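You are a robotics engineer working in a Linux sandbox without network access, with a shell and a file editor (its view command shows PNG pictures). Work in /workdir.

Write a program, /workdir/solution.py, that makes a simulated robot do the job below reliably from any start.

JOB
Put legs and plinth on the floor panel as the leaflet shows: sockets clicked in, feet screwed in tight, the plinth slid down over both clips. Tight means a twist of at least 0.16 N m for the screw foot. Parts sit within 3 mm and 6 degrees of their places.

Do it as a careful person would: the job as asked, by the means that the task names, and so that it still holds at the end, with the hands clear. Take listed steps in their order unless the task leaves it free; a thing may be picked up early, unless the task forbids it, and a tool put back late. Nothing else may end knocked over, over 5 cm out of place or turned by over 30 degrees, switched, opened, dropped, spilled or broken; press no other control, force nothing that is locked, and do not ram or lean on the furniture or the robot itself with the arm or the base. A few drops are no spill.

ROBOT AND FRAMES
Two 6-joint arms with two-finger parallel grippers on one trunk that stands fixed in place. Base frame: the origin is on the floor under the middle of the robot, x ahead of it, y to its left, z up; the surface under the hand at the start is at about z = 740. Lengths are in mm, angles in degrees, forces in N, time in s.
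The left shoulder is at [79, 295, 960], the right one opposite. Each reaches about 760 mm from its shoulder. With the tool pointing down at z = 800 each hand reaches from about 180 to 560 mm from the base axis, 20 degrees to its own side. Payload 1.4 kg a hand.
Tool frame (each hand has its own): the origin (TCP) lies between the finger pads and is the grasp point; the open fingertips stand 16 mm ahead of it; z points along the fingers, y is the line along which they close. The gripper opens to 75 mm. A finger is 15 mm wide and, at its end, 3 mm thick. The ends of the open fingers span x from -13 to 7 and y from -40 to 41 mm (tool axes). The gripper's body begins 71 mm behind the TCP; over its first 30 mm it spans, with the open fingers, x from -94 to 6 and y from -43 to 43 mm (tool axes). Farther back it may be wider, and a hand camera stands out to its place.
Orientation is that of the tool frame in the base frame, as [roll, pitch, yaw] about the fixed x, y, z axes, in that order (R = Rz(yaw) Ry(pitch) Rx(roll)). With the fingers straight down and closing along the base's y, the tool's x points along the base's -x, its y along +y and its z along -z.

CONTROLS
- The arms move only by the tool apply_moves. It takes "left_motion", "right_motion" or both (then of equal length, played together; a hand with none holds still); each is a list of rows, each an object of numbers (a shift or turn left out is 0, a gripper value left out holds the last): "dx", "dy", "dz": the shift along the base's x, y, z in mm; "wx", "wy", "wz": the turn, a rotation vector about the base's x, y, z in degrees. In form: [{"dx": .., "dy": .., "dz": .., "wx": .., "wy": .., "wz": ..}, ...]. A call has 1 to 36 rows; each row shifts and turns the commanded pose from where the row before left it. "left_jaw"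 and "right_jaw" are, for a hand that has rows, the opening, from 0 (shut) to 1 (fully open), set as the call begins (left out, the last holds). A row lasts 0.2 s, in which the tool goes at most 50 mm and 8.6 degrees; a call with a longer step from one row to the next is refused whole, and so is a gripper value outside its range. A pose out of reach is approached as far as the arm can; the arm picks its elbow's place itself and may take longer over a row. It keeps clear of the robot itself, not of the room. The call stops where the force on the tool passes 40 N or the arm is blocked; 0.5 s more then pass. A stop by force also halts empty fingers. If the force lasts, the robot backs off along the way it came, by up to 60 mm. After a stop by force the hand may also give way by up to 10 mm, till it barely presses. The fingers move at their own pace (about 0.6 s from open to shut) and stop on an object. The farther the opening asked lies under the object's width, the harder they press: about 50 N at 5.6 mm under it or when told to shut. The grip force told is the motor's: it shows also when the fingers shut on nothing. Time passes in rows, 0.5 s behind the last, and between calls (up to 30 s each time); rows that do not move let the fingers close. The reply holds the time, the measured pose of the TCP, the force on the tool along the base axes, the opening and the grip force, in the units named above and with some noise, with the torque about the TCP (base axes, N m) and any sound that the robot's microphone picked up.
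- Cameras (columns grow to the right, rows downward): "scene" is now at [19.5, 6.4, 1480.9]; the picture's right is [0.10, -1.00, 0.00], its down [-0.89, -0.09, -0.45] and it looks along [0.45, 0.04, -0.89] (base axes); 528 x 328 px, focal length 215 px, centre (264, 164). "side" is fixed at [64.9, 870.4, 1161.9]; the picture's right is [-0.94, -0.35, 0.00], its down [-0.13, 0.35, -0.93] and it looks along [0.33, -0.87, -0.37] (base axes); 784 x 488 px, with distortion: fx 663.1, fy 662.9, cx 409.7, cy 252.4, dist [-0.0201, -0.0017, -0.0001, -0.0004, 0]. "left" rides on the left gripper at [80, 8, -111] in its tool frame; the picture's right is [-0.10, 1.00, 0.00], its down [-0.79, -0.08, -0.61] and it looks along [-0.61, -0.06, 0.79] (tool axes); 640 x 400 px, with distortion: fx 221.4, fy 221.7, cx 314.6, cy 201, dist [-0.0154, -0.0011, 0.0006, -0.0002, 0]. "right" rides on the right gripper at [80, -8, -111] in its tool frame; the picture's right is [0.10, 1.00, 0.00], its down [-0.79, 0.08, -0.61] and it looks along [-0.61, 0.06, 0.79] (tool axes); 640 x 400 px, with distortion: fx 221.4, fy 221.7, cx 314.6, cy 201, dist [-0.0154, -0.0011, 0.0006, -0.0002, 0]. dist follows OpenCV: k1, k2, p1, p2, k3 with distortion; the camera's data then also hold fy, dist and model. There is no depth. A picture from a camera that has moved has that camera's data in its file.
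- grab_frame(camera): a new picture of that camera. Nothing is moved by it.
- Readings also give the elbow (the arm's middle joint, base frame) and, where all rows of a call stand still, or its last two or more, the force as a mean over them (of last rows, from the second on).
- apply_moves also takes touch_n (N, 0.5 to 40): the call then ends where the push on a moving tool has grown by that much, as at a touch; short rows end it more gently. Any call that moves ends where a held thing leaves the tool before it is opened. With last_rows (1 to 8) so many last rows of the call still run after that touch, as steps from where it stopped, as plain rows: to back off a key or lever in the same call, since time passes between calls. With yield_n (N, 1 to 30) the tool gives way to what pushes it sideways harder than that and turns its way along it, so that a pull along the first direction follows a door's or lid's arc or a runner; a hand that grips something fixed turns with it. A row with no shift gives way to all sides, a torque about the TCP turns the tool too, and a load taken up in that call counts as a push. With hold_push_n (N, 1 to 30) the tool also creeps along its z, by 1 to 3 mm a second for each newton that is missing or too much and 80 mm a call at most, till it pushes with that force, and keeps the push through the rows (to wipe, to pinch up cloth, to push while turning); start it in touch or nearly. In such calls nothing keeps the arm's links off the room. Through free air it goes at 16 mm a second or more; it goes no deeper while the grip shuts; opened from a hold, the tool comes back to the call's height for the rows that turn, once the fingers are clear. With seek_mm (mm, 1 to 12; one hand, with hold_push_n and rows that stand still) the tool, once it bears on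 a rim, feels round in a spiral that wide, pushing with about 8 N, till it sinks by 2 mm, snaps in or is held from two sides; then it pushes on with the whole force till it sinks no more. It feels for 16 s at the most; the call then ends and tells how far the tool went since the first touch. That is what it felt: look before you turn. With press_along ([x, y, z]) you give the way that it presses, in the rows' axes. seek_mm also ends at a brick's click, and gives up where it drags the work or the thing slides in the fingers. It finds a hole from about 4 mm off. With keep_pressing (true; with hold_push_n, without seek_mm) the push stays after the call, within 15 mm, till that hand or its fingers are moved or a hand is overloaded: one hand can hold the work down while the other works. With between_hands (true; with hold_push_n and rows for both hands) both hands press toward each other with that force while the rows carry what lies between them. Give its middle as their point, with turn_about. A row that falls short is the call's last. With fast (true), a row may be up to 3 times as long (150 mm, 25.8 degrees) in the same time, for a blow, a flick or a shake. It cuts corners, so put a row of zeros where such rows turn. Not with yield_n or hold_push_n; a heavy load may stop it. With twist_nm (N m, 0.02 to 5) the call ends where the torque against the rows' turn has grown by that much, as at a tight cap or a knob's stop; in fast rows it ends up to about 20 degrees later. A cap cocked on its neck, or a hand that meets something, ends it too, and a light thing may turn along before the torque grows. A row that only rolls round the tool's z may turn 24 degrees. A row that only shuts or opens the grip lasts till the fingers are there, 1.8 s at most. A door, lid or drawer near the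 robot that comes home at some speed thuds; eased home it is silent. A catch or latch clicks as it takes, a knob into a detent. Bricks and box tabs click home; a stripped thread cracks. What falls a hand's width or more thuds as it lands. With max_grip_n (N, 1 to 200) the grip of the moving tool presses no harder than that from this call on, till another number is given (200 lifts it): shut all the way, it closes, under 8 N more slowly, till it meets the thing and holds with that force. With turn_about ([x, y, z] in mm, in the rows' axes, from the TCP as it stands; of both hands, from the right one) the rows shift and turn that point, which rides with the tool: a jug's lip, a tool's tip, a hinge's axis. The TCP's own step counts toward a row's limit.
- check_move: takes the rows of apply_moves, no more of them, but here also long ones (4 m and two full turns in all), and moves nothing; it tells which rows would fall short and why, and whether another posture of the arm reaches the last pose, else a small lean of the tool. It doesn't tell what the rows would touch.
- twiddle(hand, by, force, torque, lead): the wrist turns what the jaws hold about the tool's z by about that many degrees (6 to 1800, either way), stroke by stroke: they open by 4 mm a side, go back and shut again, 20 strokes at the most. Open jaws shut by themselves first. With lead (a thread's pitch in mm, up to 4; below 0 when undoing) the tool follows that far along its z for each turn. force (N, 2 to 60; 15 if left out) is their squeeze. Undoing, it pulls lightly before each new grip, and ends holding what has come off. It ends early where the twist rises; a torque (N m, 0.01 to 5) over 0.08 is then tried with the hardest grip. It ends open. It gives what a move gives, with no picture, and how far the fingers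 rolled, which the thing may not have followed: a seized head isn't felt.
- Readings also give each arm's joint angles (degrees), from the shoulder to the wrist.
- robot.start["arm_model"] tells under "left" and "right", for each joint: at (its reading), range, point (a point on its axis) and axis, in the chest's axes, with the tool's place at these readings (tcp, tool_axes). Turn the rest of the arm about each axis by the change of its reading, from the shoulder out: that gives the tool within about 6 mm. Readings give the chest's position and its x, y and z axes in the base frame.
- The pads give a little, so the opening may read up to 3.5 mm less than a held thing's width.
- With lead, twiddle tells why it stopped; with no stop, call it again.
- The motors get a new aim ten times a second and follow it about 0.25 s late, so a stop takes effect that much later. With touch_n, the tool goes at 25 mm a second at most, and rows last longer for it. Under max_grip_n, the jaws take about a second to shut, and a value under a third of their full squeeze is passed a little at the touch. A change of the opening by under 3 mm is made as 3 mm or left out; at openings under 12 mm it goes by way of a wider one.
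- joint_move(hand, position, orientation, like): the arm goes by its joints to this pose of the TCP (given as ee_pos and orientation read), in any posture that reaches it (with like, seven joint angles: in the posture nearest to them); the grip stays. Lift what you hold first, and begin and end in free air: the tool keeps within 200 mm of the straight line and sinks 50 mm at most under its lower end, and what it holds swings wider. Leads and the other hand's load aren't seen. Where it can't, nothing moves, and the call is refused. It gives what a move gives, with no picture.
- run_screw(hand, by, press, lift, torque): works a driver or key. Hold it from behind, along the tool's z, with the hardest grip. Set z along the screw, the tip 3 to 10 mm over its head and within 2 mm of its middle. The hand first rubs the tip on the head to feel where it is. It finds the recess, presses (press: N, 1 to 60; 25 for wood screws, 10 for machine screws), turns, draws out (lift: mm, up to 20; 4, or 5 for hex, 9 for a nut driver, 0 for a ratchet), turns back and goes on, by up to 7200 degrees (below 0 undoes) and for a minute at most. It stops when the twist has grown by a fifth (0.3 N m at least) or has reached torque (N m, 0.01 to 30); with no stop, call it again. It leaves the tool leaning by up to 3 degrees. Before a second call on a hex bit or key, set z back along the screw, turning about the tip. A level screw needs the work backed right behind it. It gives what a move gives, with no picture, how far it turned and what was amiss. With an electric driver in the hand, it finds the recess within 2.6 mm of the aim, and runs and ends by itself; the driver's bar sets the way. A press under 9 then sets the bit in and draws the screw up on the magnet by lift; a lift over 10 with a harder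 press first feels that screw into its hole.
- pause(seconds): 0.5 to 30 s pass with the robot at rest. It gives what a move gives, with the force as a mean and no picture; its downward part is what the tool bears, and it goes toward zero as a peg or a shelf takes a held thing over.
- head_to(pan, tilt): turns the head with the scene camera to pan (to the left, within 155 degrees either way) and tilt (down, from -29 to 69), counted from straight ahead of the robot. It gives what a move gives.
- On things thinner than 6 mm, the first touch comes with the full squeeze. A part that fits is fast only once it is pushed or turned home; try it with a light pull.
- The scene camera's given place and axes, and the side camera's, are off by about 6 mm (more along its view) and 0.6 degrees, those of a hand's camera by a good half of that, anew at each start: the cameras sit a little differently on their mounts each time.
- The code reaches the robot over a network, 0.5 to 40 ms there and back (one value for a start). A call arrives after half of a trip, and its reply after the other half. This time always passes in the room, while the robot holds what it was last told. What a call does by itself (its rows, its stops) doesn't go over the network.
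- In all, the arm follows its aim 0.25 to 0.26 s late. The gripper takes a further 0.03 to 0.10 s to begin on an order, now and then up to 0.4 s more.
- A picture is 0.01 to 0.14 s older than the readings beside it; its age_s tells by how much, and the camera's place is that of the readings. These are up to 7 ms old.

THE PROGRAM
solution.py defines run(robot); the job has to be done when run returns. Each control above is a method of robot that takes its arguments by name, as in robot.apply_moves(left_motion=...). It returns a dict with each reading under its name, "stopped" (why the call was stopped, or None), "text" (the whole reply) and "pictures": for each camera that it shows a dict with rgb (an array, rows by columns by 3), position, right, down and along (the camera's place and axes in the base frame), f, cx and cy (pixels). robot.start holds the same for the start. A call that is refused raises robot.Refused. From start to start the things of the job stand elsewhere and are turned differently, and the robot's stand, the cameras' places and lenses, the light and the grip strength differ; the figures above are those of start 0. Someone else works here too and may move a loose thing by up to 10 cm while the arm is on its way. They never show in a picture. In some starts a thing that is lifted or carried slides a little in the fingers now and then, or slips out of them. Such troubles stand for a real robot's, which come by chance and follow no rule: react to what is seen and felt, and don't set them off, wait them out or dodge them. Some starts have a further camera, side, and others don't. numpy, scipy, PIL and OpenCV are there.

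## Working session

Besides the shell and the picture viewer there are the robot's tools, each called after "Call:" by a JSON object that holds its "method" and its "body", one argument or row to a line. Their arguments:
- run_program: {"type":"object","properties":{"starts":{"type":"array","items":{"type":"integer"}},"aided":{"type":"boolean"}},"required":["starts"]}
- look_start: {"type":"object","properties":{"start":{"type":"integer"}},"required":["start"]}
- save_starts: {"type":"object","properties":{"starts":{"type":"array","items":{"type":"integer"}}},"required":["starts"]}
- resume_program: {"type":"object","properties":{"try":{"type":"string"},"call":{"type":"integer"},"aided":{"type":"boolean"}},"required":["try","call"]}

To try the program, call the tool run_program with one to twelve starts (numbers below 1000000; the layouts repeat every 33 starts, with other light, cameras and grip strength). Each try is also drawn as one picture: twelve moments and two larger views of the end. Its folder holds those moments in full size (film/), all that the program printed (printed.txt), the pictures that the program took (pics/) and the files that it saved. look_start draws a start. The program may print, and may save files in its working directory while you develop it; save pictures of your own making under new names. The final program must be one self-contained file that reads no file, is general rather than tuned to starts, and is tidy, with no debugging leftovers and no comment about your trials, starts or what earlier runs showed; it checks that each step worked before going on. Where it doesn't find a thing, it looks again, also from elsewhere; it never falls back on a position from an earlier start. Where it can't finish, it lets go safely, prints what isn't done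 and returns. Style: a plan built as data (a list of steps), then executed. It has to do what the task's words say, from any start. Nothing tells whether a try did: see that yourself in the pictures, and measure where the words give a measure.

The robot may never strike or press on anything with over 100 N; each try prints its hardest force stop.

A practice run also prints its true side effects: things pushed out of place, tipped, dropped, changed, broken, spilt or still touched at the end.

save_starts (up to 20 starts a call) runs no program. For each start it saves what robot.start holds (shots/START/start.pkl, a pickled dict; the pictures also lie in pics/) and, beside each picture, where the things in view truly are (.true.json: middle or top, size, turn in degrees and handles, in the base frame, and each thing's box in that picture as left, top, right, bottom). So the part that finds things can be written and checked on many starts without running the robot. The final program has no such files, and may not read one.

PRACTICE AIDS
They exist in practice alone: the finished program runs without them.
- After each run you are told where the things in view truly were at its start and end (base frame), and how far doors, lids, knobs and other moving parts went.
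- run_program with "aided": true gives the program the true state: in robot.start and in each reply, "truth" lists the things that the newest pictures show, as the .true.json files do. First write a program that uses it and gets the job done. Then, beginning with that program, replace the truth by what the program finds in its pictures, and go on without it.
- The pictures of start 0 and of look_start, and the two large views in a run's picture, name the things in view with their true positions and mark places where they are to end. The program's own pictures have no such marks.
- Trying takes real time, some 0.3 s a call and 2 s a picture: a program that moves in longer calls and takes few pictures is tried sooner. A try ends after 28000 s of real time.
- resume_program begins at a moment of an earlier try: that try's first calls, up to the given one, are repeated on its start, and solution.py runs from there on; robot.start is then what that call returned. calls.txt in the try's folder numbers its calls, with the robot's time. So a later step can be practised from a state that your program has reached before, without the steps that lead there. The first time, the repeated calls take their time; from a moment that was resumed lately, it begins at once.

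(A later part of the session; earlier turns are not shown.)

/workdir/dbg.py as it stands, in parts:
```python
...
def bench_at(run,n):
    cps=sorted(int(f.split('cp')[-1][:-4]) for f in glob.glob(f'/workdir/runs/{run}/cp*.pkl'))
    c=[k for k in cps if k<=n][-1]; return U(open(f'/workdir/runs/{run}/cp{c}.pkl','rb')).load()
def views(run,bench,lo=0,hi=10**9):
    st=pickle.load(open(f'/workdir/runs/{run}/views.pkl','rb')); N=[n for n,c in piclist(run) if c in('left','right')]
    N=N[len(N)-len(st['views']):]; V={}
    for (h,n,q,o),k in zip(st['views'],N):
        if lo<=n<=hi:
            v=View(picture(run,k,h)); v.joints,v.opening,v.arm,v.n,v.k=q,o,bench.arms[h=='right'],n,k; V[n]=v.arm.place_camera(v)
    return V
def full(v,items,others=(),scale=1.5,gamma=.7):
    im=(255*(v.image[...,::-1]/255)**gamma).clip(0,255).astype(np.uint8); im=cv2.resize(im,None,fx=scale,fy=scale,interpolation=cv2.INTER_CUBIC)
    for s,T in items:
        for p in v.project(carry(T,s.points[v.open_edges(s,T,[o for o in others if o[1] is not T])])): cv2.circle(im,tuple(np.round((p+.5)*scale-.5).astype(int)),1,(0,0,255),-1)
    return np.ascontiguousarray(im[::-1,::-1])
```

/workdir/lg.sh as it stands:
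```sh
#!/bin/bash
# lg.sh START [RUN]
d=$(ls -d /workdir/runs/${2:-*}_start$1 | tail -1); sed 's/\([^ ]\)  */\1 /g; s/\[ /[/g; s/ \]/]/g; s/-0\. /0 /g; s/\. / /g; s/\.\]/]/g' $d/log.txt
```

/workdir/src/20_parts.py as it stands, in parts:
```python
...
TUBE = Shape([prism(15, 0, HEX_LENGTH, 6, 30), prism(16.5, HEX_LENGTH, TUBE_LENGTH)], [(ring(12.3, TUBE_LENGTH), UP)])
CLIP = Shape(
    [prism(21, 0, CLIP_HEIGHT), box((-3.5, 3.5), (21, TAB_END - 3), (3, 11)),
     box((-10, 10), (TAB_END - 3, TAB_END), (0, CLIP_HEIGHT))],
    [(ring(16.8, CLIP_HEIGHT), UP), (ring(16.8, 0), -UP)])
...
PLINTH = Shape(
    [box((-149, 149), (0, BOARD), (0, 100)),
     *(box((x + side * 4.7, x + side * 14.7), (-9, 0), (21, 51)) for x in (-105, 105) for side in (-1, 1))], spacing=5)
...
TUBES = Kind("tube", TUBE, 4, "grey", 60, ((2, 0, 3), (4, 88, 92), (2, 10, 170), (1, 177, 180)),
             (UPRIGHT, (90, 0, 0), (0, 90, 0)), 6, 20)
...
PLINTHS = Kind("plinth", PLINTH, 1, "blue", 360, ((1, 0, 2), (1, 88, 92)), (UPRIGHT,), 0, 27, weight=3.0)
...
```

```bash
cd /workdir; for s in 0 2 5; do echo "=== $s"; ./lg.sh $s | cut -c1-180 | grep -v plan_move | grep -B5 "held thing left" | grep -v SETBACK | head -7; done; echo; ./lg.sh 13 | cut -c1-190 | awk '/== put in tube 4/{f=1} f' | grep -vE "plan_move|^      foot|^sits.*True|^confirm.*foot|free_hands|^survey|^put_in|== find" | head -100
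```

```text
=== 0
== put in tube 3 #292 t=567.7 real=805
put_in( tube 3 ) #292
 choose_part #292 tube<[223.7 423.8 749] y40 t1> Move(3.0 left w33 at goal [0 0 -47] <[330.8 110.7 764] y-32 t0> last)
 confirm #294 True tube<[225.5 423.4 749] y42 t0> 0.57/119[2 0 0 0 -1 2] 0.28/115[-1 2 -1 0 -5 -21] TRUE d[8 5 -0] y-140 t0
 take #299 o31.3 e[-0.9 -0.5 -0.4 -0.3 0.2 -0.1] tool [0 0 26]
   !! #300 stopped in row 8 (left hand): the held thing left the tool; the commanded pose is now the measured one None
=== 2
 choose_part #312 tube<[595 218 759] y-88 t91> Move(26.7 left w33 at goal [-24 -23 -88] <[394.3 46.6 774.5] y180 t90> rest)
 confirm #314 True tube<[597.4 218.9 758.7] y-89 t91> 0.67/154[2 1 0 0 0 0] 0.34/155[1 1 4 -7 -3 0] TRUE d[-3 2 1] y90 t90
 take #318 o31.8 e[-0.4 0.7 -1.9 0 -0.1 -0.1] tool [0 -29 0]
 lift_off #320 0.55/142[2 0 -1 1 0 0] TRUE d[0 2 2] y91 t91
 set_down( <[394.8 46.6 774.5] y179 t90> ) #320
   !! #321 stopped in row 6 (left hand): the held thing left the tool; the commanded pose is now the measured one None
=== 5
put_in( socket 3 ) #65
 choose_part #65 socket<[436.4 438.4 755.8] y5 t11> Move(3.7 left w38 at goal [-3 -5 -60] <[360.6 107.2 758] y-90 t0> last) (7s)
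 confirm #68 True socket<[435.8 438.6 757] y5 t11> 0.52/239[-1 0 1 0 0 0] 0.27/218[-1 0 1 0 0 3] 0.27/244[0 0 1 0 0 9] 0.28/221[0 0 1 0 -1 -1] TRUE d[1 3 1] y-175 t11
 take #73 o36.1 e[0.4 -0.1 -1.8 -0.1 -0.2 0] tool [-9 0 35]
 lift_off #75 0.62/226[2 0 0 0 -2 0] TRUE d[2 4 2] y-175 t11
   !! #76 stopped in row 4 (left hand): the held thing left the tool; the commanded pose is now the measured one None

== put in tube 4 #280 t=542.2 real=790
 choose_part #280 tube<[596.9 296.2 756.6] y-83 t91> Move(28.7 left w33 at goal [-19 -25 -57] <[387.1 11.6 774.5] y-149 t90> rest)
 confirm #282 True tube<[597.4 297 756.2] y-84 t91> 0.65/161[0 1 0 0 0 0] 0.34/160[0 1 3 -9 -4 0] TRUE d[-5 7 -1] y97 t90
 take #286 o31.6 e[1.4 -0.6 -0.4 -0.1 -0.4 -0.3] tool [-2 -29 7]
 lift_off #288 0.53/150[2 -1 0 1 0 0] TRUE d[-3 6 -0] y97 t90
 set_down( <[387.1 11.6 774.5] y-149 t90> ) #288
  confirm #299 True tube<[386.5 13.2 775.4] y-149 t91> 0.58/150[0 -1 -1 0 -1 0] 0.59/164[3 2 1 -3 6 0] 0.25/158[6 -2 6 8 -9 1] TRUE d[-3 7 -0] y31 t90
 confirm #302 False tube<[386.5 13.2 775.4] y-149 t91> 0.38/139[-4 2 -2 -1 -1 0] 0.23/128[-3 0 1 -3 -2 0] TRUE d[-3 7 -0] y31 t90
SETBACK the tube isn't where it was
confirm #344 False tube<[386.5 13.2 775.4] y-149 t91> 0.34/481[-1 1 -1 1 -1 1] 0.24/489[0 0 2 -18 22 -1] TRUE d[-3 7 -0] y31 t90
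confirm #344 True clip<[488.3 -166.7 747.9] y-90 t1> 0.50/592[0 0 1 0 0 3] 0.49/600[0 0 1 0 0 5] 0.49/599[0 0 1 0 0 -1] 0.53/596[0 0 1 0 0 4] TRUE d[-4 8 -1] y90 t0
confirm #344 True clip<[578 -247.2 743.1] y59 t13> 0.38/394[0 0 -1 0 3 1] 0.37/416[0 0 -1 1 2 3] 0.36/425[0 0 -1 0 2 -3] 0.40/429[0 0 0 -1 1 0] TRUE d[-4 8 -0] y-121 t12
confirm #344 True plinth<[405.7 -341.8 748.3] y-180 t0> 0.54/942[0 0 1 0 0 0] 0.53/856[0 0 1 0 0 0] 0.49/961[0 0 1 0 0 0] 0.54/850[0 0 1 0 0 0] TRUE d[-4 8 -1] y0 t0
      clip<[488.3 -166.7 747.9] y-90 t1>
      clip<[578 -247.2 743.1] y59 t13>
      plinth<[405.7 -341.8 748.3] y-180 t0>
      tube<[384.7 12.5 777.2] y-156 t94> (106s)
== put in tube 4 #349 t=708.1 real=944
 choose_part #349 tube<[384.7 12.5 777.2] y-156 t94> Move(15.0 right w33 at goal [-62 20 132] <[513 -51.8 764] y-66 t0> last)
 confirm #351 False tube<[384.7 12.5 777.2] y-156 t94> 0.42/142[-2 2 -3 -5 0 -1] 0.21/132[-2 0 3 -10 14 0] TRUE d[-4 7 -1] y31 t90
SETBACK the tube isn't where it was
confirm #391 True clip<[487.2 -166.9 749] y-89 t1> 0.43/533[-1 0 1 0 0 1] 0.43/526[-1 0 1 0 0 1] 0.45/520[-1 0 1 0 0 1] 0.48/523[-1 0 1 0 1 1] TRUE d[-5 8 -0] y90 t0
confirm #391 False clip<[578 -247.2 743.1] y59 t13> 0.38/346[-2 -1 1 1 3 2] 0.36/363[-2 -1 1 1 3 0] 0.36/377[-2 -1 1 1 3 -2] 0.38/381[-2 -1 1 1 3 1] TRUE d[-4 8 -0] y-121 t12
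confirm #391 True plinth<[405.4 -342.4 748.1] y180 t0> 0.57/1216[0 -1 0 0 0 0] 0.55/1042[-1 0 0 0 0 0] 0.49/1222[-1 0 0 0 0 0] 0.57/1023[-1 -1 0 0 0 0] TRUE d[-4 7 -1] y0 t0
confirm #391 False tube<[384.7 12.5 777.2] y-156 t94> 0.41/582[0 0 -2 -3 -2 -1] 0.27/580[-1 -1 5 6 -20 -1] TRUE d[-4 7 -1] y31 t90
      clip<[487.2 -166.9 749] y-89 t1>
      plinth<[405.4 -342.4 748.1] y180 t0>
      clip<[579.2 -248.2 741.5] y59 t13>
      tube<[385.3 12.8 774.5] y31 t90> (145s)
== put in tube 4 #407 t=875.6 real=1098
 choose_part #407 tube<[385.3 12.8 774.5] y31 t90> Move(12.3 right w33 at goal [-62 20 132] <[512.5 -52.5 764] y54 t0> last)
 confirm #409 True tube<[382.3 15.7 773.6] y31 t89> 0.43/138[-3 3 -1 -1 0 0] 0.25/140[-1 0 2 -2 -3 0] TRUE d[-7 9 -1] y31 t90
 take #414 o32.0 e[-0.5 0.6 -1.7 -0.2 -0.3 0.1] tool [38 -29 118]
 lift_off #416 0.54/137[0 0 1 0 0 -1] TRUE d[-6 8 0] y31 t90
 sight #418 0.63/138[0 0 -1 0 0 0] P0.54/332[-1 1 0 0 0 0] P0.54/332[-1 1 0 0 0 0] e[1.1 -1.8 41.6 0.8 0.9 -0.3] F[0.2 -0.4 -0.1]
 sight #420 0.64/139[0 0 0 0 0 0] P0.56/335[0 0 0 0 0 0] e[0.4 -0.3 30.9 0.5 0.7 -0] F[0.4 0.7 0.1]
 stir #424 6 e[-0.9 -0.4 -9.4 0.6 0.5 -0.1] F[-0.3 -2.8 -1.1] (9s)
 sight #425 0.62/121[0 0 0 0 0 0] P0.61/274[-1 1 1 0 0 0] e[-0.5 0.1 -3.3 1.2 0.5 -0] F[-0.3 -2.8 -1.1]
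 work_down #426 True e[0.5 -1.6 -3.3 0.1 0 -0.3] F[0.8 0.5 2.4]
 sits #431 True tube 4 P0.58/410[1 0 -1 0 0 0] 0.61/89[0 0 0 1 0 0] TRUE d[-6 8 -0] y54 t0
== put in clip 1 #431 t=924.1 real=1160
 choose_part #431 clip<[487.2 -166.9 749] y-89 t1> Move(6.6 right w42 at goal [14 -22 63] <[321.1 149.9 784] y-6 t0> last)
 confirm #433 True clip<[489.2 -168.8 747] y-90 t1> 0.53/167[2 -2 -2 -1 -1 0] 0.55/161[2 -2 -2 -1 -1 -2] 0.56/155[2 -2 -2 -1 -1 0] 0.60/150[2 -2 -2 -1 -1 4] TRUE d[-3 6 -2] y90 t0
 take #438 o40.2 e[0.9 -0.2 0.7 -0.3 0.2 -0.1] tool [-4 -25 -20] (8s)
 lift_off #440 0.59/142[2 1 0 -1 -1 1] TRUE d[-1 6 -1] y91 t0
 sight #442 0.51/140[-1 -1 1 -2 0 0] P0.51/544[1 -2 0 0 0 0] P0.51/544[1 -1 0 0 0 0] e[1.3 -1.7 93.9 -0.9 0.2 -0.2] F[0.8 0.3 -0.1]
 sight #444 0.53/140[0 0 0 0 0 0] P0.54/511[0 -1 1 0 0 0] P0.54/511[0 -1 1 0 0 0] e[0.3 -0.4 77 0.5 0.1 0.2] F[0.6 0.2 -0.6]
 stir #448 6 e[-1.9 0.1 2.3 -0.2 0 -0.2] F[-1.5 -3.2 3.4] (9s)
 sight #449 0.60/139[0 0 0 0 0 0] P0.52/498[-2 1 -1 0 0 0] P0.52/498[-2 1 -1 0 0 0] e[0.8 -0.7 68.9 0.3 -0.1 -0.5] F[-1.5 -3.2 3.4]
 sight #451 0.51/140[0 0 0 0 0 0] P0.52/525[1 1 0 0 0 0] P0.53/524[1 1 1 0 0 0] e[0.8 -2.3 82.4 -0.5 -0.2 -1] F[0.2 -0.9 -0.6]
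 sight #453 0.51/141[0 0 0 0 0 0] P0.52/514[0 0 0 0 0 0] P0.52/514[0 0 0 0 0 0] e[1.1 0 78.7 0.1 -0.4 -0.6] F[-2.1 -3.4 0.6]
 sight #457 0.59/141[0 0 0 0 0 0] P0.54/497[-1 0 0 0 0 0] P0.54/497[-1 0 0 0 0 0] e[-0.9 -0.2 61.8 -0.6 0.3 0.3] F[0.2 -0.2 0.3]
 work_down #461 True e[0.4 0.9 -1.1 0 -0.2 0.3] F[0.2 0.4 2.7] (28s)
 sight #462 0.73/25[0 0 0 0 0 0] P0.53/476[0 1 0 0 0 0] P0.53/476[0 1 0 0 0 0] e[-0.4 0.2 -0.9 0 0 -0] F[0.2 0.4 2.7]
 sits #467 False clip 1 P0.52/517[3 -2 0 0 0 0] P0.52/517[3 -2 0 0 0 0] 0.34/79[-2 -4 -6 1 -1 0] TRUE d[-5 7 -0] y176 t1
SETBACK clip 1 doesn't sit as it should
confirm #507 True plinth<[405.7 -342.4 748.1] y-180 t0> 0.53/1110[0 0 0 0 0 0] 0.51/1019[0 0 0 0 0 0] 0.49/1090[0 0 0 0 0 0] 0.52/1013[0 0 0 0 0 0] TRUE d[-4 7 -1] y0 t0
confirm #507 True clip<[577.9 -249.4 742.3] y59 t12> 0.44/395[-2 -1 1 2 1 1] 0.42/390[0 -1 0 1 2 -3] 0.41/410[0 -1 0 1 2 0] 0.47/407[-1 -1 1 4 2 0] TRUE d[-4 6 -1] y-121 t12
confirm #507 True clip<[322.6 145.9 782.9] y-4 t1> 0.60/344[-3 0 -1 0 0 2] 0.59/341[-3 -1 4 1 0 2] TRUE d[-5 6 -1] y176 t1
      plinth<[405.7 -342.4 748.1] y-180 t0>
      clip<[577.9 -249.4 742.3] y59 t12>
      clip<[322.6 145.9 782.9] y-4 t1> (71s)
== put in clip 1 #507 t=1068.5 real=1341
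 choose_part #507 clip<[322.6 145.9 782.9] y-4 t1> Move(5.7 left w42 at goal [-2 -5 -56] <[322.4 148.4 784] y-6 t0> last)
 confirm #509 True clip<[322.5 146.1 783] y-5 t1> 0.58/92[0 0 0 -1 0 -1] TRUE d[-5 6 -1] y176 t1
 take #514 o40.2 e[0.6 0.5 -0.6 0.1 -0.1 0.1] tool [-2 -5 -55] (7s)
 work_down #515 True e[0.9 -1.6 -1.2 0.2 -0.4 0.4] F[-0.3 -0.3 2]
 sight #516 0.45/90[0 0 0 -1 -1 0] 0.46/91[0 0 1 -2 -4 1] P0.58/608[1 0 1 0 0 0] e[1.3 -2.1 -1.5 -1.8 -4 1.2] F[-0.3 -0.3 2]
 sits #521 True clip 1 P0.70/682[0 0 1 0 0 0] 0.51/76[0 -1 -1 -1 0 -1] TRUE d[-5 7 1] y174 t1
== put in clip 2 #521 t=1100.6 real=1372
 choose_part #521 clip<[577.9 -249.4 742.3] y59 t12> Move(22.0 right w42 at goal [-1 -25 -6] <[424.3 42.8 758] y54 t0> rest)
 confirm #524 True clip<[579.9 -246.6 741.7] y59 t12> 0.47/146[2 3 -1 -1 0 0] 0.46/151[2 3 -1 -1 0 3] 0.44/159[2 3 -1 -1 0 1] 0.45/159[2 3 -1 -1 0 1] TRUE d[-2 9 -2] y-121 t12
 take #529 o40.6 e[0.2 0 -1.1 0.1 0.1 0.1] tool [3 -13 -2]
 lift_off #531 0.51/175[0 1 0 0 0 1] TRUE d[-1 10 -2] y-120 t12
 set_down( <[424.3 42.8 758] y54 t0> ) #531
  confirm #541 True clip<[423.8 43 756] y54 t0> 0.55/155[-1 1 -4 0 0 3] 0.54/160[-1 1 -4 0 0 1] 0.54/168[-1 1 -4 1 0 -1] 0.54/168[-1 1 -4 0 0 1] TRUE d[-4 8 -2] y-126 t0
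 confirm #544 True clip<[423.3 41.7 756.4] y54 t1> 0.59/157[0 -1 0 0 0 0] 0.59/159[0 -1 0 0 0 2] 0.58/163[0 -1 0 0 0 -1] 0.60/169[0 -1 0 0 0 0] TRUE d[-4 6 -2] y-126 t0
 take #548 o40.2 e[-0.2 0.5 -0.9 0 0.1 -0.2] tool [2 -14 14]
   !! #549 stopped in row 7 (left hand): the held thing left the tool; the commanded pose is now the measured one None
SETBACK the left arm was stopped: stopped in row 7 (left hand): the held thing left the tool; the commanded pose is now the measured one
confirm #593 True plinth<[406 -341.9 747.8] y180 t0> 0.55/1291[0 1 0 0 0 0] 0.54/1157[0 0 0 0 0 0] 0.49/1329[0 0 0 0 0 0] 0.54/1154[0 0 0 0 0 0] TRUE d[-4 8 -1] y0 t0
confirm #593 False clip<[424.1 41.7 789.2] y54 t1> 0.11/591[-1 3 0 0 1 2] 0.12/604[-2 -1 0 1 -1 2] 0.14/615[-3 -1 0 1 -1 1] 0.15/618[-2 -1 0 1 0 0] TRUE d[-3 7 31] y-121 t0
      plinth<[406 -341.9 747.8] y180 t0>
      clip<[422.2 41.2 756.6] y59 t2> (65s)
== put in clip 2 #593 t=1241.5 real=1489
 choose_part #593 clip<[422.2 41.2 756.6] y59 t2> Move(8.8 left w42 at goal [-20 -31 -64] <[531.1 127 784] y-6 t0> last)
 confirm #595 True clip<[424.1 42 756.9] y59 t0> 0.60/151[2 1 0 -1 -1 1] 0.58/158[2 1 0 -1 -1 1] 0.57/166[2 1 0 -1 -1 -2] 0.57/167[2 1 0 -1 -1 0] TRUE d[-4 7 -1] y-121 t0
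 take #600 o40.6 e[0.4 -0.4 -0.9 -0.1 -0.1 -0.2] tool [0 -35 -1] (7s)
 lift_off #602 0.55/158[0 -1 1 -1 1 1] TRUE d[-4 7 0] y-122 t1
 sight #604 0.68/158[0 -1 0 -1 -1 0] P0.67/605[0 1 0 0 0 0] e[1 -3.7 93 -0.8 -1.1 -0.3] F[2.3 -0.1 -0.2]
 sight #606 0.67/158[0 0 0 0 0 0] P0.70/578[0 -1 0 0 0 0] e[0.6 -0.9 80 0.1 -0.2 -0.3] F[-2 0.4 -0.1]
 stir #609 6 e[-4 2.7 -13.1 0.8 1.1 0.3] F[0.6 -0.8 -0.7] (10s)
 sight #610 0.59/119[0 0 0 -1 0 0] P0.65/598[0 1 1 0 0 0] e[-3.7 0.2 52.4 0.2 0.7 0] F[0.6 -0.8 -0.7]
 stir #614 5 e[1.7 1.4 -7.3 -0.1 -0.3 0.4] F[2.9 -1.5 0.5] (10s)
 stir #615 5 e[2.7 0.4 -4.1 0 -0.8 0.4] F[0.7 0.7 1.1] (10s)
 work_down #615 True e[2.7 0.4 -1 0 -0.8 0.4] F[0.7 0.7 1.1] (38s)
 sight #616 0.60/88[0 0 0 -1 0 0] P0.66/394[-1 1 0 0 0 0] e[0.3 -1.1 -0.4 -0.5 -1 0.4] F[0.7 0.7 1.1]
 sits #621 True clip 2 P0.69/588[1 -1 0 0 0 0] 0.53/96[0 0 -1 -1 0 0] TRUE d[-5 7 -1] y174 t0
== put in the plinth #621 t=1304.7 real=1583
hang_plinth( the plinth ) #621
```

```bash
cd /workdir; ./lg.sh 13 | cut -c1-220 | awk '/== put in the plinth/{f=1} f' | grep -vE "plan_move|^      foot|^sits.*True|^confirm.*foot|free_hands|^survey|^put_in|== find" | head -24; cat > d2.py <<'E'
from dbg import *
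run='030_start13'; b=bench_at(run,621); V=views(run,b,300,304); V.update(views(run,b,621,626)); V.update(views(run,b,467,467)); print(list(V))
pl=[p for p in b.loose if p.kind is PLINTHS][0]
b2=bench_at(run,349); tb=[p for p in b2.loose if p.kind is TUBES][0]
ims=[]
for n,v in V.items():
    ims.append(full(v,[(PLINTH,pl.place)] if n>600 else [(TUBE,tb.place)] if n<400 else [(CLIP,b.slots[8].part.place)]))
run='030_start0'; b=bench_at(run,506); V=views(run,b,476,506); print(list(V))
for n in (480,491,506): ims.append(full(V[n],[]))
mos(ims,2)
E
python3 d2.py
```

```text
== put in the plinth #621 t=1304.7 real=1583
hang_plinth( the plinth ) #621
 choose_part #621 plinth<[406 -341.9 747.8] y180 t0> Move(15.3 right w29 at goal [33 -36 80] <[430.7 175.7 758] y-6 t0> last)
 confirm #624 False plinth<[406 -341.9 747.8] y180 t0> 0.59/255[0 -2 1 -1 0 0] 0.83/146[-1 1 2 -1 0 0] 0.50/251[-1 0 1 -1 0 0] 0.84/146[0 -2 2 -2 0 0] TRUE d[-4 8 -1] y0 t0
SETBACK the plinth isn't where it was
confirm #664 True plinth<[406.1 -342.2 747.6] y-180 t0> 0.57/1152[0 0 0 0 0 0] 0.52/1100[0 0 0 0 0 0] 0.51/1193[0 0 0 0 0 0] 0.54/1075[0 0 0 0 0 0] TRUE d[-4 7 -1] y0 t0
      plinth<[406.1 -342.2 747.6] y-180 t0> (61s)
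== put in the plinth #664 t=1400.7 real=1650
hang_plinth( the plinth ) #664
 choose_part #664 plinth<[406.1 -342.2 747.6] y-180 t0> Move(15.2 right w29 at goal [33 -36 80] <[431.4 176.2 758] y-6 t0> last)
 confirm #668 False plinth<[406.1 -342.2 747.6] y-180 t0> 0.55/254[0 -1 2 -1 0 0] 0.80/144[-1 2 2 -2 0 0] 0.47/251[-1 1 2 -1 0 0] 0.80/143[-1 -1 2 -2 0 0] TRUE d[-4 7 -1] y0 t0
SETBACK the plinth isn't where it was
confirm #708 True plinth<[405.7 -342.3 748.3] y180 t0> 0.53/1112[0 0 1 0 0 0] 0.50/992[-1 0 1 0 0 0] 0.46/1142[-1 0 1 0 0 0] 0.51/971[-1 0 1 0 0 0] TRUE d[-4 7 -1] y0 t0
      plinth<[405.7 -342.3 748.3] y180 t0> (64s)
== put in the plinth #708 t=1498.5 real=1722
hang_plinth( the plinth ) #708
 choose_part #708 plinth<[405.7 -342.3 748.3] y180 t0> Move(16.1 right w29 at goal [33 -36 79] <[430.4 175.8 758] y-6 t0> last)
 confirm #711 False plinth<[405.7 -342.3 748.3] y180 t0> 0.61/248[0 -1 1 -1 0 0] 0.85/148[0 1 1 -1 0 0] 0.51/255[0 1 1 -1 0 0] 0.85/148[0 -1 1 -1 0 0] TRUE d[-4 7 -1] y0 t0
SETBACK the plinth isn't where it was
confirm #750 True plinth<[405.8 -342.5 747.5] y-180 t0> 0.55/1164[0 0 -1 0 0 0] 0.51/1100[0 0 -1 0 0 0] 0.50/1162[0 0 -1 0 0 0] 0.53/1065[0 0 -1 0 0 0] TRUE d[-4 7 -1] y0 t0
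      plinth<[405.8 -342.5 747.5] y-180 t0> (62s)
== put in the plinth #750 t=1597.4 real=1793
hang_plinth( the plinth ) #750
 choose_part #750 plinth<[405.8 -342.5 747.5] y-180 t0> Move(15.0 right w29 at goal [33 -36 79] <[431.1 175.5 758] y-6 t0> last)
[302, 621, 624, 467]
[478, 480, 487, 489, 491, 496, 501, 506]
```

View /workdir/v/a.png

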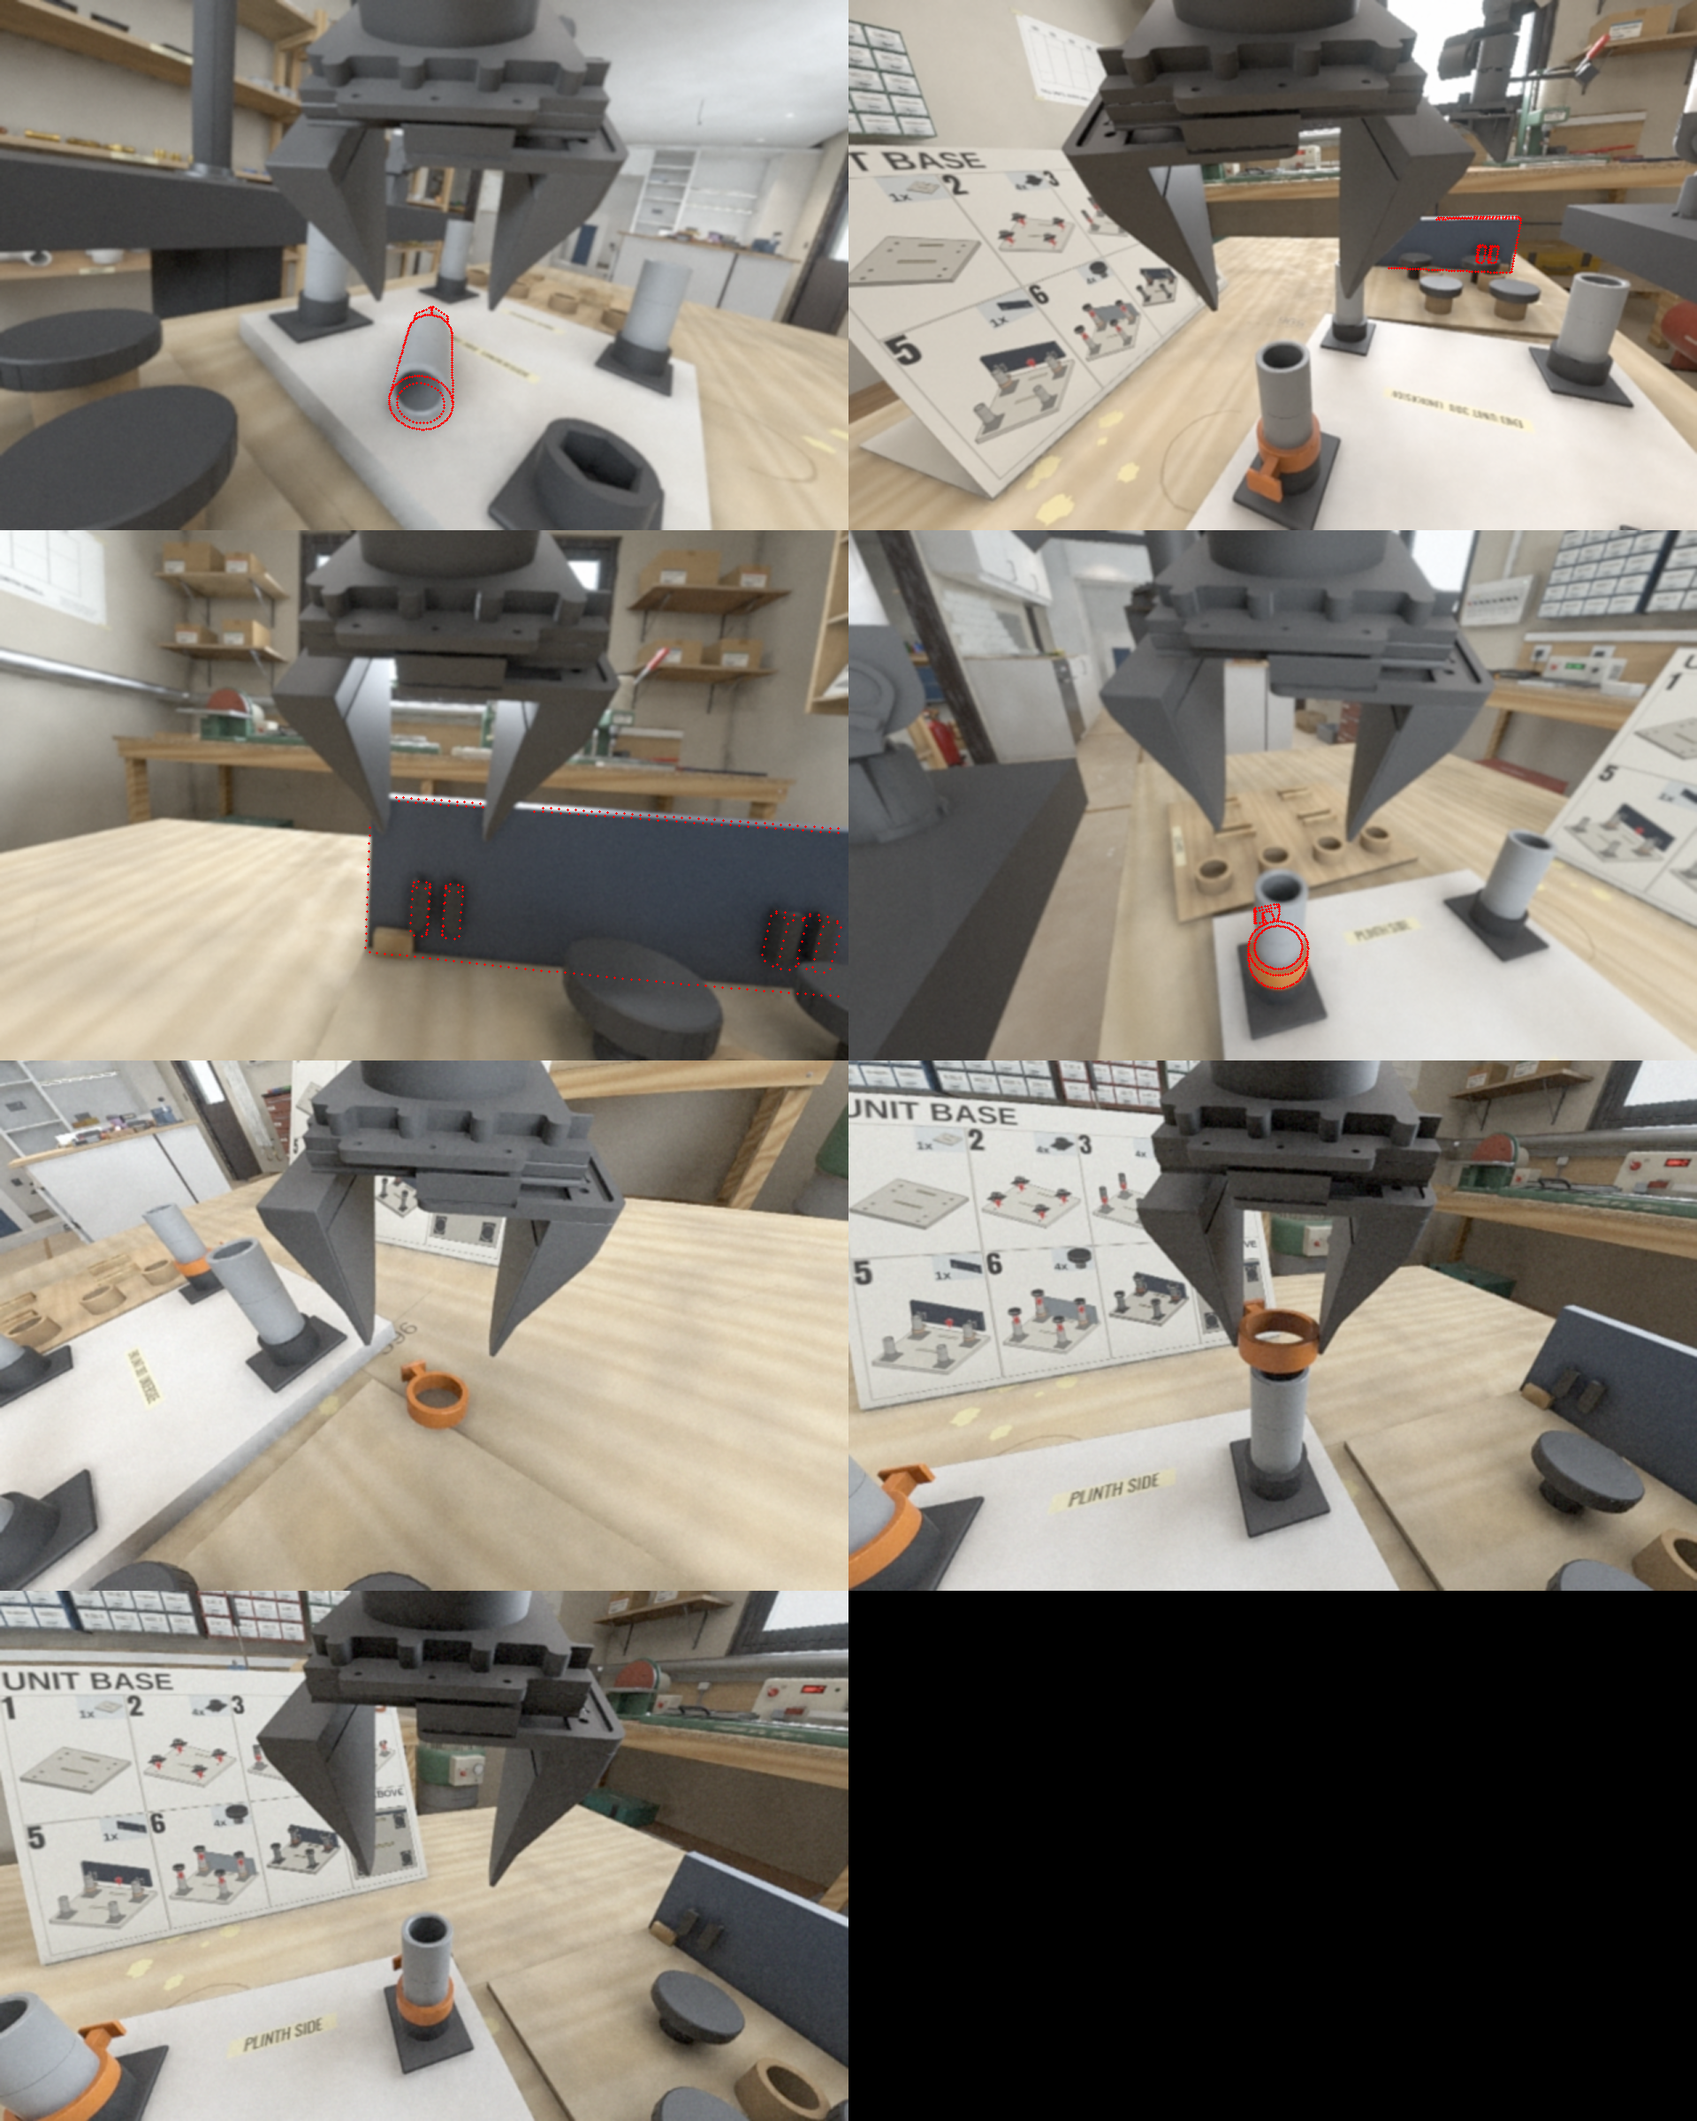

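```bash
cd /workdir; ./lg.sh 8 | cut -c1-200 | awk '/== put in clip 1/{f=1} /== put in foot 1/{f=0} f' | grep -vE "plan_move|^put_in" ; ./lg.sh 8 | cut -c1-200 | grep -B3 "doesn't sit"; ./lg.sh 8 | tail -8 | cut -c1-200;  ./lg.sh 5 | cut -c1-180 | grep -B22 -E "made out" | grep -v plan_move
```

```text
== put in clip 1 #313 t=608.6 real=933
 choose_part #313 clip<[497.5 -106.4 746] y-48 t0> Move(8.8 left w42 at goal [-21 -30 -68] <[422.3 213 784] y-90 t0> last)
 confirm #315 True clip<[498 -106.6 746.8] y-49 t0> 0.60/153[1 0 1 0 0 -2] 0.63/145[1 0 1 0 0 2] 0.63/144[1 0 1 0 0 0] 0.63/153[1 0 1 0 0 -2] TRUE d[0 4 -2] y132 t0
 take #321 o42.3 e[7.6 6.4 1.9 1 -0.9 0.7] tool [-7 -35 -27] (9s)
 lift_off #323 0.22/134[-1 0 5 -1 14 8] 0.49/172[-12 3 10 -6 20 16] TRUE d[-5 10 1] y103 t21
 sight #325 0.57/157[0 1 4 6 -1 -1] P0.69/560[0 0 2 0 0 0] e[3.6 1.5 97.4 5.5 -1.2 -0.8] F[1.1 0 0.1]
 sight #327 0.25/89[0 0 1 1 -1 0] 0.48/152[0 -1 -1 1 -2 -2] P0.68/525[0 0 1 0 0 0] e[1.7 -2.3 82.1 0.5 -1.7 -2.3] F[-1.1 -0.5 -0.4]
 sight #331 0.50/164[0 0 -2 0 4 2] P0.65/514[0 0 1 0 0 0] e[-0.8 1.6 63.6 -0.2 4.1 2.8] F[0.4 -0.3 1.9]
 stir #333 5 e[0.7 -1.1 12.9 -2 -0.7 -0.2] F[-4.1 1.5 10.4] (10s)
 stir #334 8 e[0.7 -1.5 13.2 -1.9 -0.7 -0.1] F[-4.6 2 11.2] (10s)
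 stir #335 8 e[0.4 -0.9 12.7 -2.5 -0.9 -0.2] F[-3.7 3.1 14.3] (10s)
 stir #336 5 e[-4.5 3.4 -6.8 0.6 1.1 0.4] F[1.8 -2.5 6.2] (10s)
 stir #337 5 e[-1.6 0.3 11.7 -2.1 0.3 0.5] F[-2.3 1.8 20.8] (11s)
 stir #338 5 e[-1 -0.3 13.7 -2.4 0.4 0.5] F[-4 3.7 22.4] (11s)
 work_down #338 False e[-1 -0.3 35.2 -2.4 0.4 0.5] F[-4 3.7 22.4] (69s)
 sight #339 0.52/103[0 0 -1 0 0 0] P0.64/529[-1 1 -3 1 1 0] e[0.7 -0.1 38.5 -3.2 0 0.7] F[-4 3.7 22.4]
 sits #344 True clip 1 P0.69/529[1 -1 1 0 0 0] 0.91/1[0 0 -1 0 0 0] TRUE d[-1 7 1] y53 t0
== put in clip 2 #344 t=670.0 real=1057
 choose_part #344 clip<[488.3 -207.7 746.9] y-27 t0> Move(6.3 right w42 at goal [-3 -10 -30] <[421.3 2.3 784] y-90 t0> last)
 confirm #347 True clip<[488.1 -207.9 745.9] y-28 t0> 0.56/167[0 0 -1 0 0 -1] 0.57/158[0 0 -1 0 0 1] 0.58/157[0 0 -1 0 0 0] 0.63/149[0 0 -1 0 0 6] TRUE d[-1 4 -3] y153 t0
 take #351 o40.9 e[-0.4 0.4 0.6 -0.1 0.1 -0.2] tool [2 -9 32] (7s)
 lift_off #353 0.54/153[1 2 0 1 -1 0] TRUE d[-1 5 -2] y152 t1
 sight #355 0.62/154[0 0 0 0 0 0] P0.65/346[-1 0 0 0 0 0] e[0 0.4 91.7 0.7 0.1 0] F[-0.8 -1 -0.9]
 sight #357 0.60/154[0 0 0 0 1 0] P0.67/311[1 0 0 0 0 0] e[-0.4 -0.7 77.9 0.6 0.9 -0] F[0.4 1.2 0.1]
 sight #361 0.61/151[0 0 0 0 1 0] P0.68/295[0 1 0 0 0 0] e[0.5 -1 66.1 -0.1 0.3 -0.1] F[0.7 0.6 1.2]
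 stir #364 5 e[0.7 1.5 9.1 0.5 -0.9 0.1] F[-1.8 -1.5 3.2] (11s)
 stir #365 5 e[0.9 1.7 13.3 0.5 -0.9 0.1] F[-1.7 -1.3 4.2] (12s)
 stir #366 8 e[-0.4 -1.7 -8.9 -0.7 -0.3 -0.3] F[-1.1 -1 -1] (12s)
 stir #367 8 e[0.1 -1.3 -9.2 -0.5 -0.2 -0.4] F[-0.4 0.1 0.9] (11s)
 stir #368 8 e[0.6 0.8 -1.5 0 -0.4 -0.3] F[-1.9 -1.4 1.9] (11s)
 work_down #368 True e[0.6 0.8 -2.5 0 -0.4 -0.3] F[-1.9 -1.4 1.9] (69s)
 sight #369 0.75/27[0 0 0 0 0 0] P0.61/268[1 -1 -2 0 0 0] e[0.3 0 -0.5 0.2 0.1 -0.4] F[-1.9 -1.4 1.9]
 sits #374 True clip 2 P0.66/376[-1 1 0 0 0 0] 0.47/39[0 0 0 0 0 0] TRUE d[-3 4 0] y90 t0
== put in the plinth #374 t=729.7 real=1172
hang_plinth( the plinth ) #374
 choose_part #374 plinth<[437.1 -321.8 747] y168 t0> Move(7.5 right w16 at goal [23 -24 87] <[459.4 107.8 758] y-90 t0> last)
 confirm #376 True plinth<[437.6 -322.5 746.5] y168 t0> 0.86/93[1 -1 0 0 -1 0] 0.73/188[0 -1 -1 1 -1 0] 0.75/165[1 -1 -1 1 -1 0] 0.76/178[1 1 -1 1 -1 0] TRUE d[-1 2 -2] y-12 t0
 take #380 o15.7 e[-0.4 0.4 -0.5 -0.1 0.1 -0.2] tool [-3 -30 -12]
 lift_off #382 0.74/76[0 1 2 1 1 0] TRUE d[-1 4 2] y-12 t1
 sight #386 0.59/214[0 0 -1 0 -1 0] P0.57/706[2 -1 0 0 0 0] e[12 0.6 50.1 0 -0.4 -0.6] F[-0.7 -0.3 -4]
 sight #390 0.64/177[1 1 0 0 0 0] P0.59/706[0 0 0 0 0 0] e[15.2 0.6 26.4 0 -0.1 -0.2] F[-1.6 -0.6 -3]
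 stir #397 5 e[-5.7 3.1 3.1 0.4 0.5 0.6] F[3.1 -0.1 0.7] (18s)
 work_down #397 True e[-5.7 3.1 2.1 0.4 0.5 0.6] F[3.1 -0.1 0.7] (46s)
 sight #400 0.76/171[1 0 1 0 0 0] P0.59/665[0 0 0 0 0 0] e[-3.1 2.3 2.8 0.6 0.3 0.1] F[-0.6 -0.5 -1.9]
 sight #403 0.75/172[0 1 0 0 0 0] P0.58/668[0 0 0 0 0 0] e[-1.9 0.7 2.7 0.4 0.5 0.1] F[-1.5 -0.5 -2.7]
 sight #406 0.79/173[0 0 0 0 0 0] P0.58/668[0 0 0 0 0 0] e[-0.2 -1.6 -1 0 0.7 -0.1] F[-1.7 -0.8 -2.7]
 sight #409 0.79/173[0 0 0 0 0 0] P0.58/669[0 0 0 0 0 0] e[0 -2.1 -1 -0.2 0.7 -0.1] F[-0.2 -1.1 -3.8]
 sits #415 True the plinth P0.59/668[0 0 0 0 0 0] 0.82/191[2 -1 -1 0 0 0] TRUE d[-3 4 1] y90 t0
 sight #983 0.71/98[0 0 0 0 0 0] P0.63/537[0 0 1 0 0 0] e[0.6 1.8 10 -0.1 -0.3 -0.1] F[1.1 0.4 0]
 work_down #984 True e[0.1 -0.1 -2.7 -0.5 0 -0] F[0.4 0.2 -0.5] (7s)
 sits #989 False foot 4 P0.58/543[1 -1 1 0 0 0] 0.76/95[0 1 -3 0 0 0] TRUE d[-4 3 1] y-78 t0
SETBACK foot 4 doesn't sit as it should
sits #1097 True foot 4 P0.66/944[0 0 1 0 0 0] 0.66/360[-1 0 -2 0 0 0] TRUE d[-2 2 2] y-80 t0
sits #1097 True foot 3 0.67/290[0 0 -2 0 0 0] TRUE d[-3 2 1] y-30 t0
sits #1097 True foot 2 0.60/256[0 0 -2 1 0 0] TRUE d[-2 3 2] y56 t0
sits #1097 True foot 1 0.68/250[1 -1 -2 1 0 0] TRUE d[-3 3 1] y-57 t0
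sits #1097 True the plinth 0.64/923[0 0 -1 0 0 0] TRUE d[-3 4 1] y89 t0
free_hands( ) #1097
free_hands( ) #1097
END #1098 t=2169.7 real=3312
== put in tube 3 #471 t=978.6 real=1252
put_in( tube 3 ) #471
 choose_part #471 tube<[343.3 256.7 748.3] y10 t2> Move(2.8 left w33 at goal [-4 -10 -44] <[321.3 115.7 764] y31 t0> last)
 confirm #474 True tube<[343.5 255.1 748.6] y10 t2> 0.57/135[0 -2 0 0 0 0] 0.29/136[0 -3 2 -2 -1 14] TRUE d[2 1 -0] y9 t2
 take #480 o31.6 e[-0.7 0.1 -1.2 0.1 0.2 0] tool [-6 -10 -65]
 lift_off #482 0.50/141[-1 1 -1 0 -1 0] TRUE d[2 0 -1] y10 t2
 sight #484 0.60/143[0 0 1 -1 -1 1] P0.55/839[1 -1 0 0 0 0] P0.55/839[1 -1 0 0 0 0] e[-1 -2.1 39.6 -1 -0.6 0.8] F[0.8 1.2 0.2]
 sight #486 0.61/143[0 0 0 0 0 0] P0.54/828[0 0 0 0 0 0] P0.54/828[0 0 0 0 0 0] e[0.2 -1.5 28 -0.4 -0.2 0.4] F[0 0.7 -0.2]
 stir #490 6 e[0.4 0.1 -6.1 0.3 0 -0.1] F[0.6 -1.3 -0.1] (8s)
 sight #491 0.61/120[0 0 0 0 0 0] P0.56/781[1 1 1 0 0 0] e[0.2 -0.8 5 0.4 0.1 -0.4] F[0.6 -1.3 -0.1]
 stir #494 5 e[0.7 -0.1 -0.2 -0.1 -0.2 -0.3] F[1.1 -0.2 3.3] (10s)
 work_down #494 True e[0.7 -0.1 -1.2 -0.1 -0.2 -0.3] F[1.1 -0.2 3.3] (17s)
 sits #499 True tube 3 P0.59/747[-1 -1 0 0 0 0] 0.79/99[0 0 -2 1 0 0] TRUE d[0 2 -1] y31 t0
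== put in tube 4 #499 t=1029.2 real=1320
put_in( tube 4 ) #499
 choose_part #499 tube<[639 215.3 738.9] y111 t0> Move(7.5 left w33 at goal [-15 -38 -42] <[326.3 -95 764] y91 t0> last)
 confirm #501 True tube<[641.3 216.1 737.5] y115 t0> 0.64/167[2 1 -1 0 0 3] 0.39/170[2 1 0 -1 -2 1] TRUE d[5 3 -3] y-127 t0
 take #507 o31.6 e[0.8 1.2 -2.3 0 -0.2 -0] tool [-7 -40 -20]
SETBACK the tube can't be made out in the fingers
```

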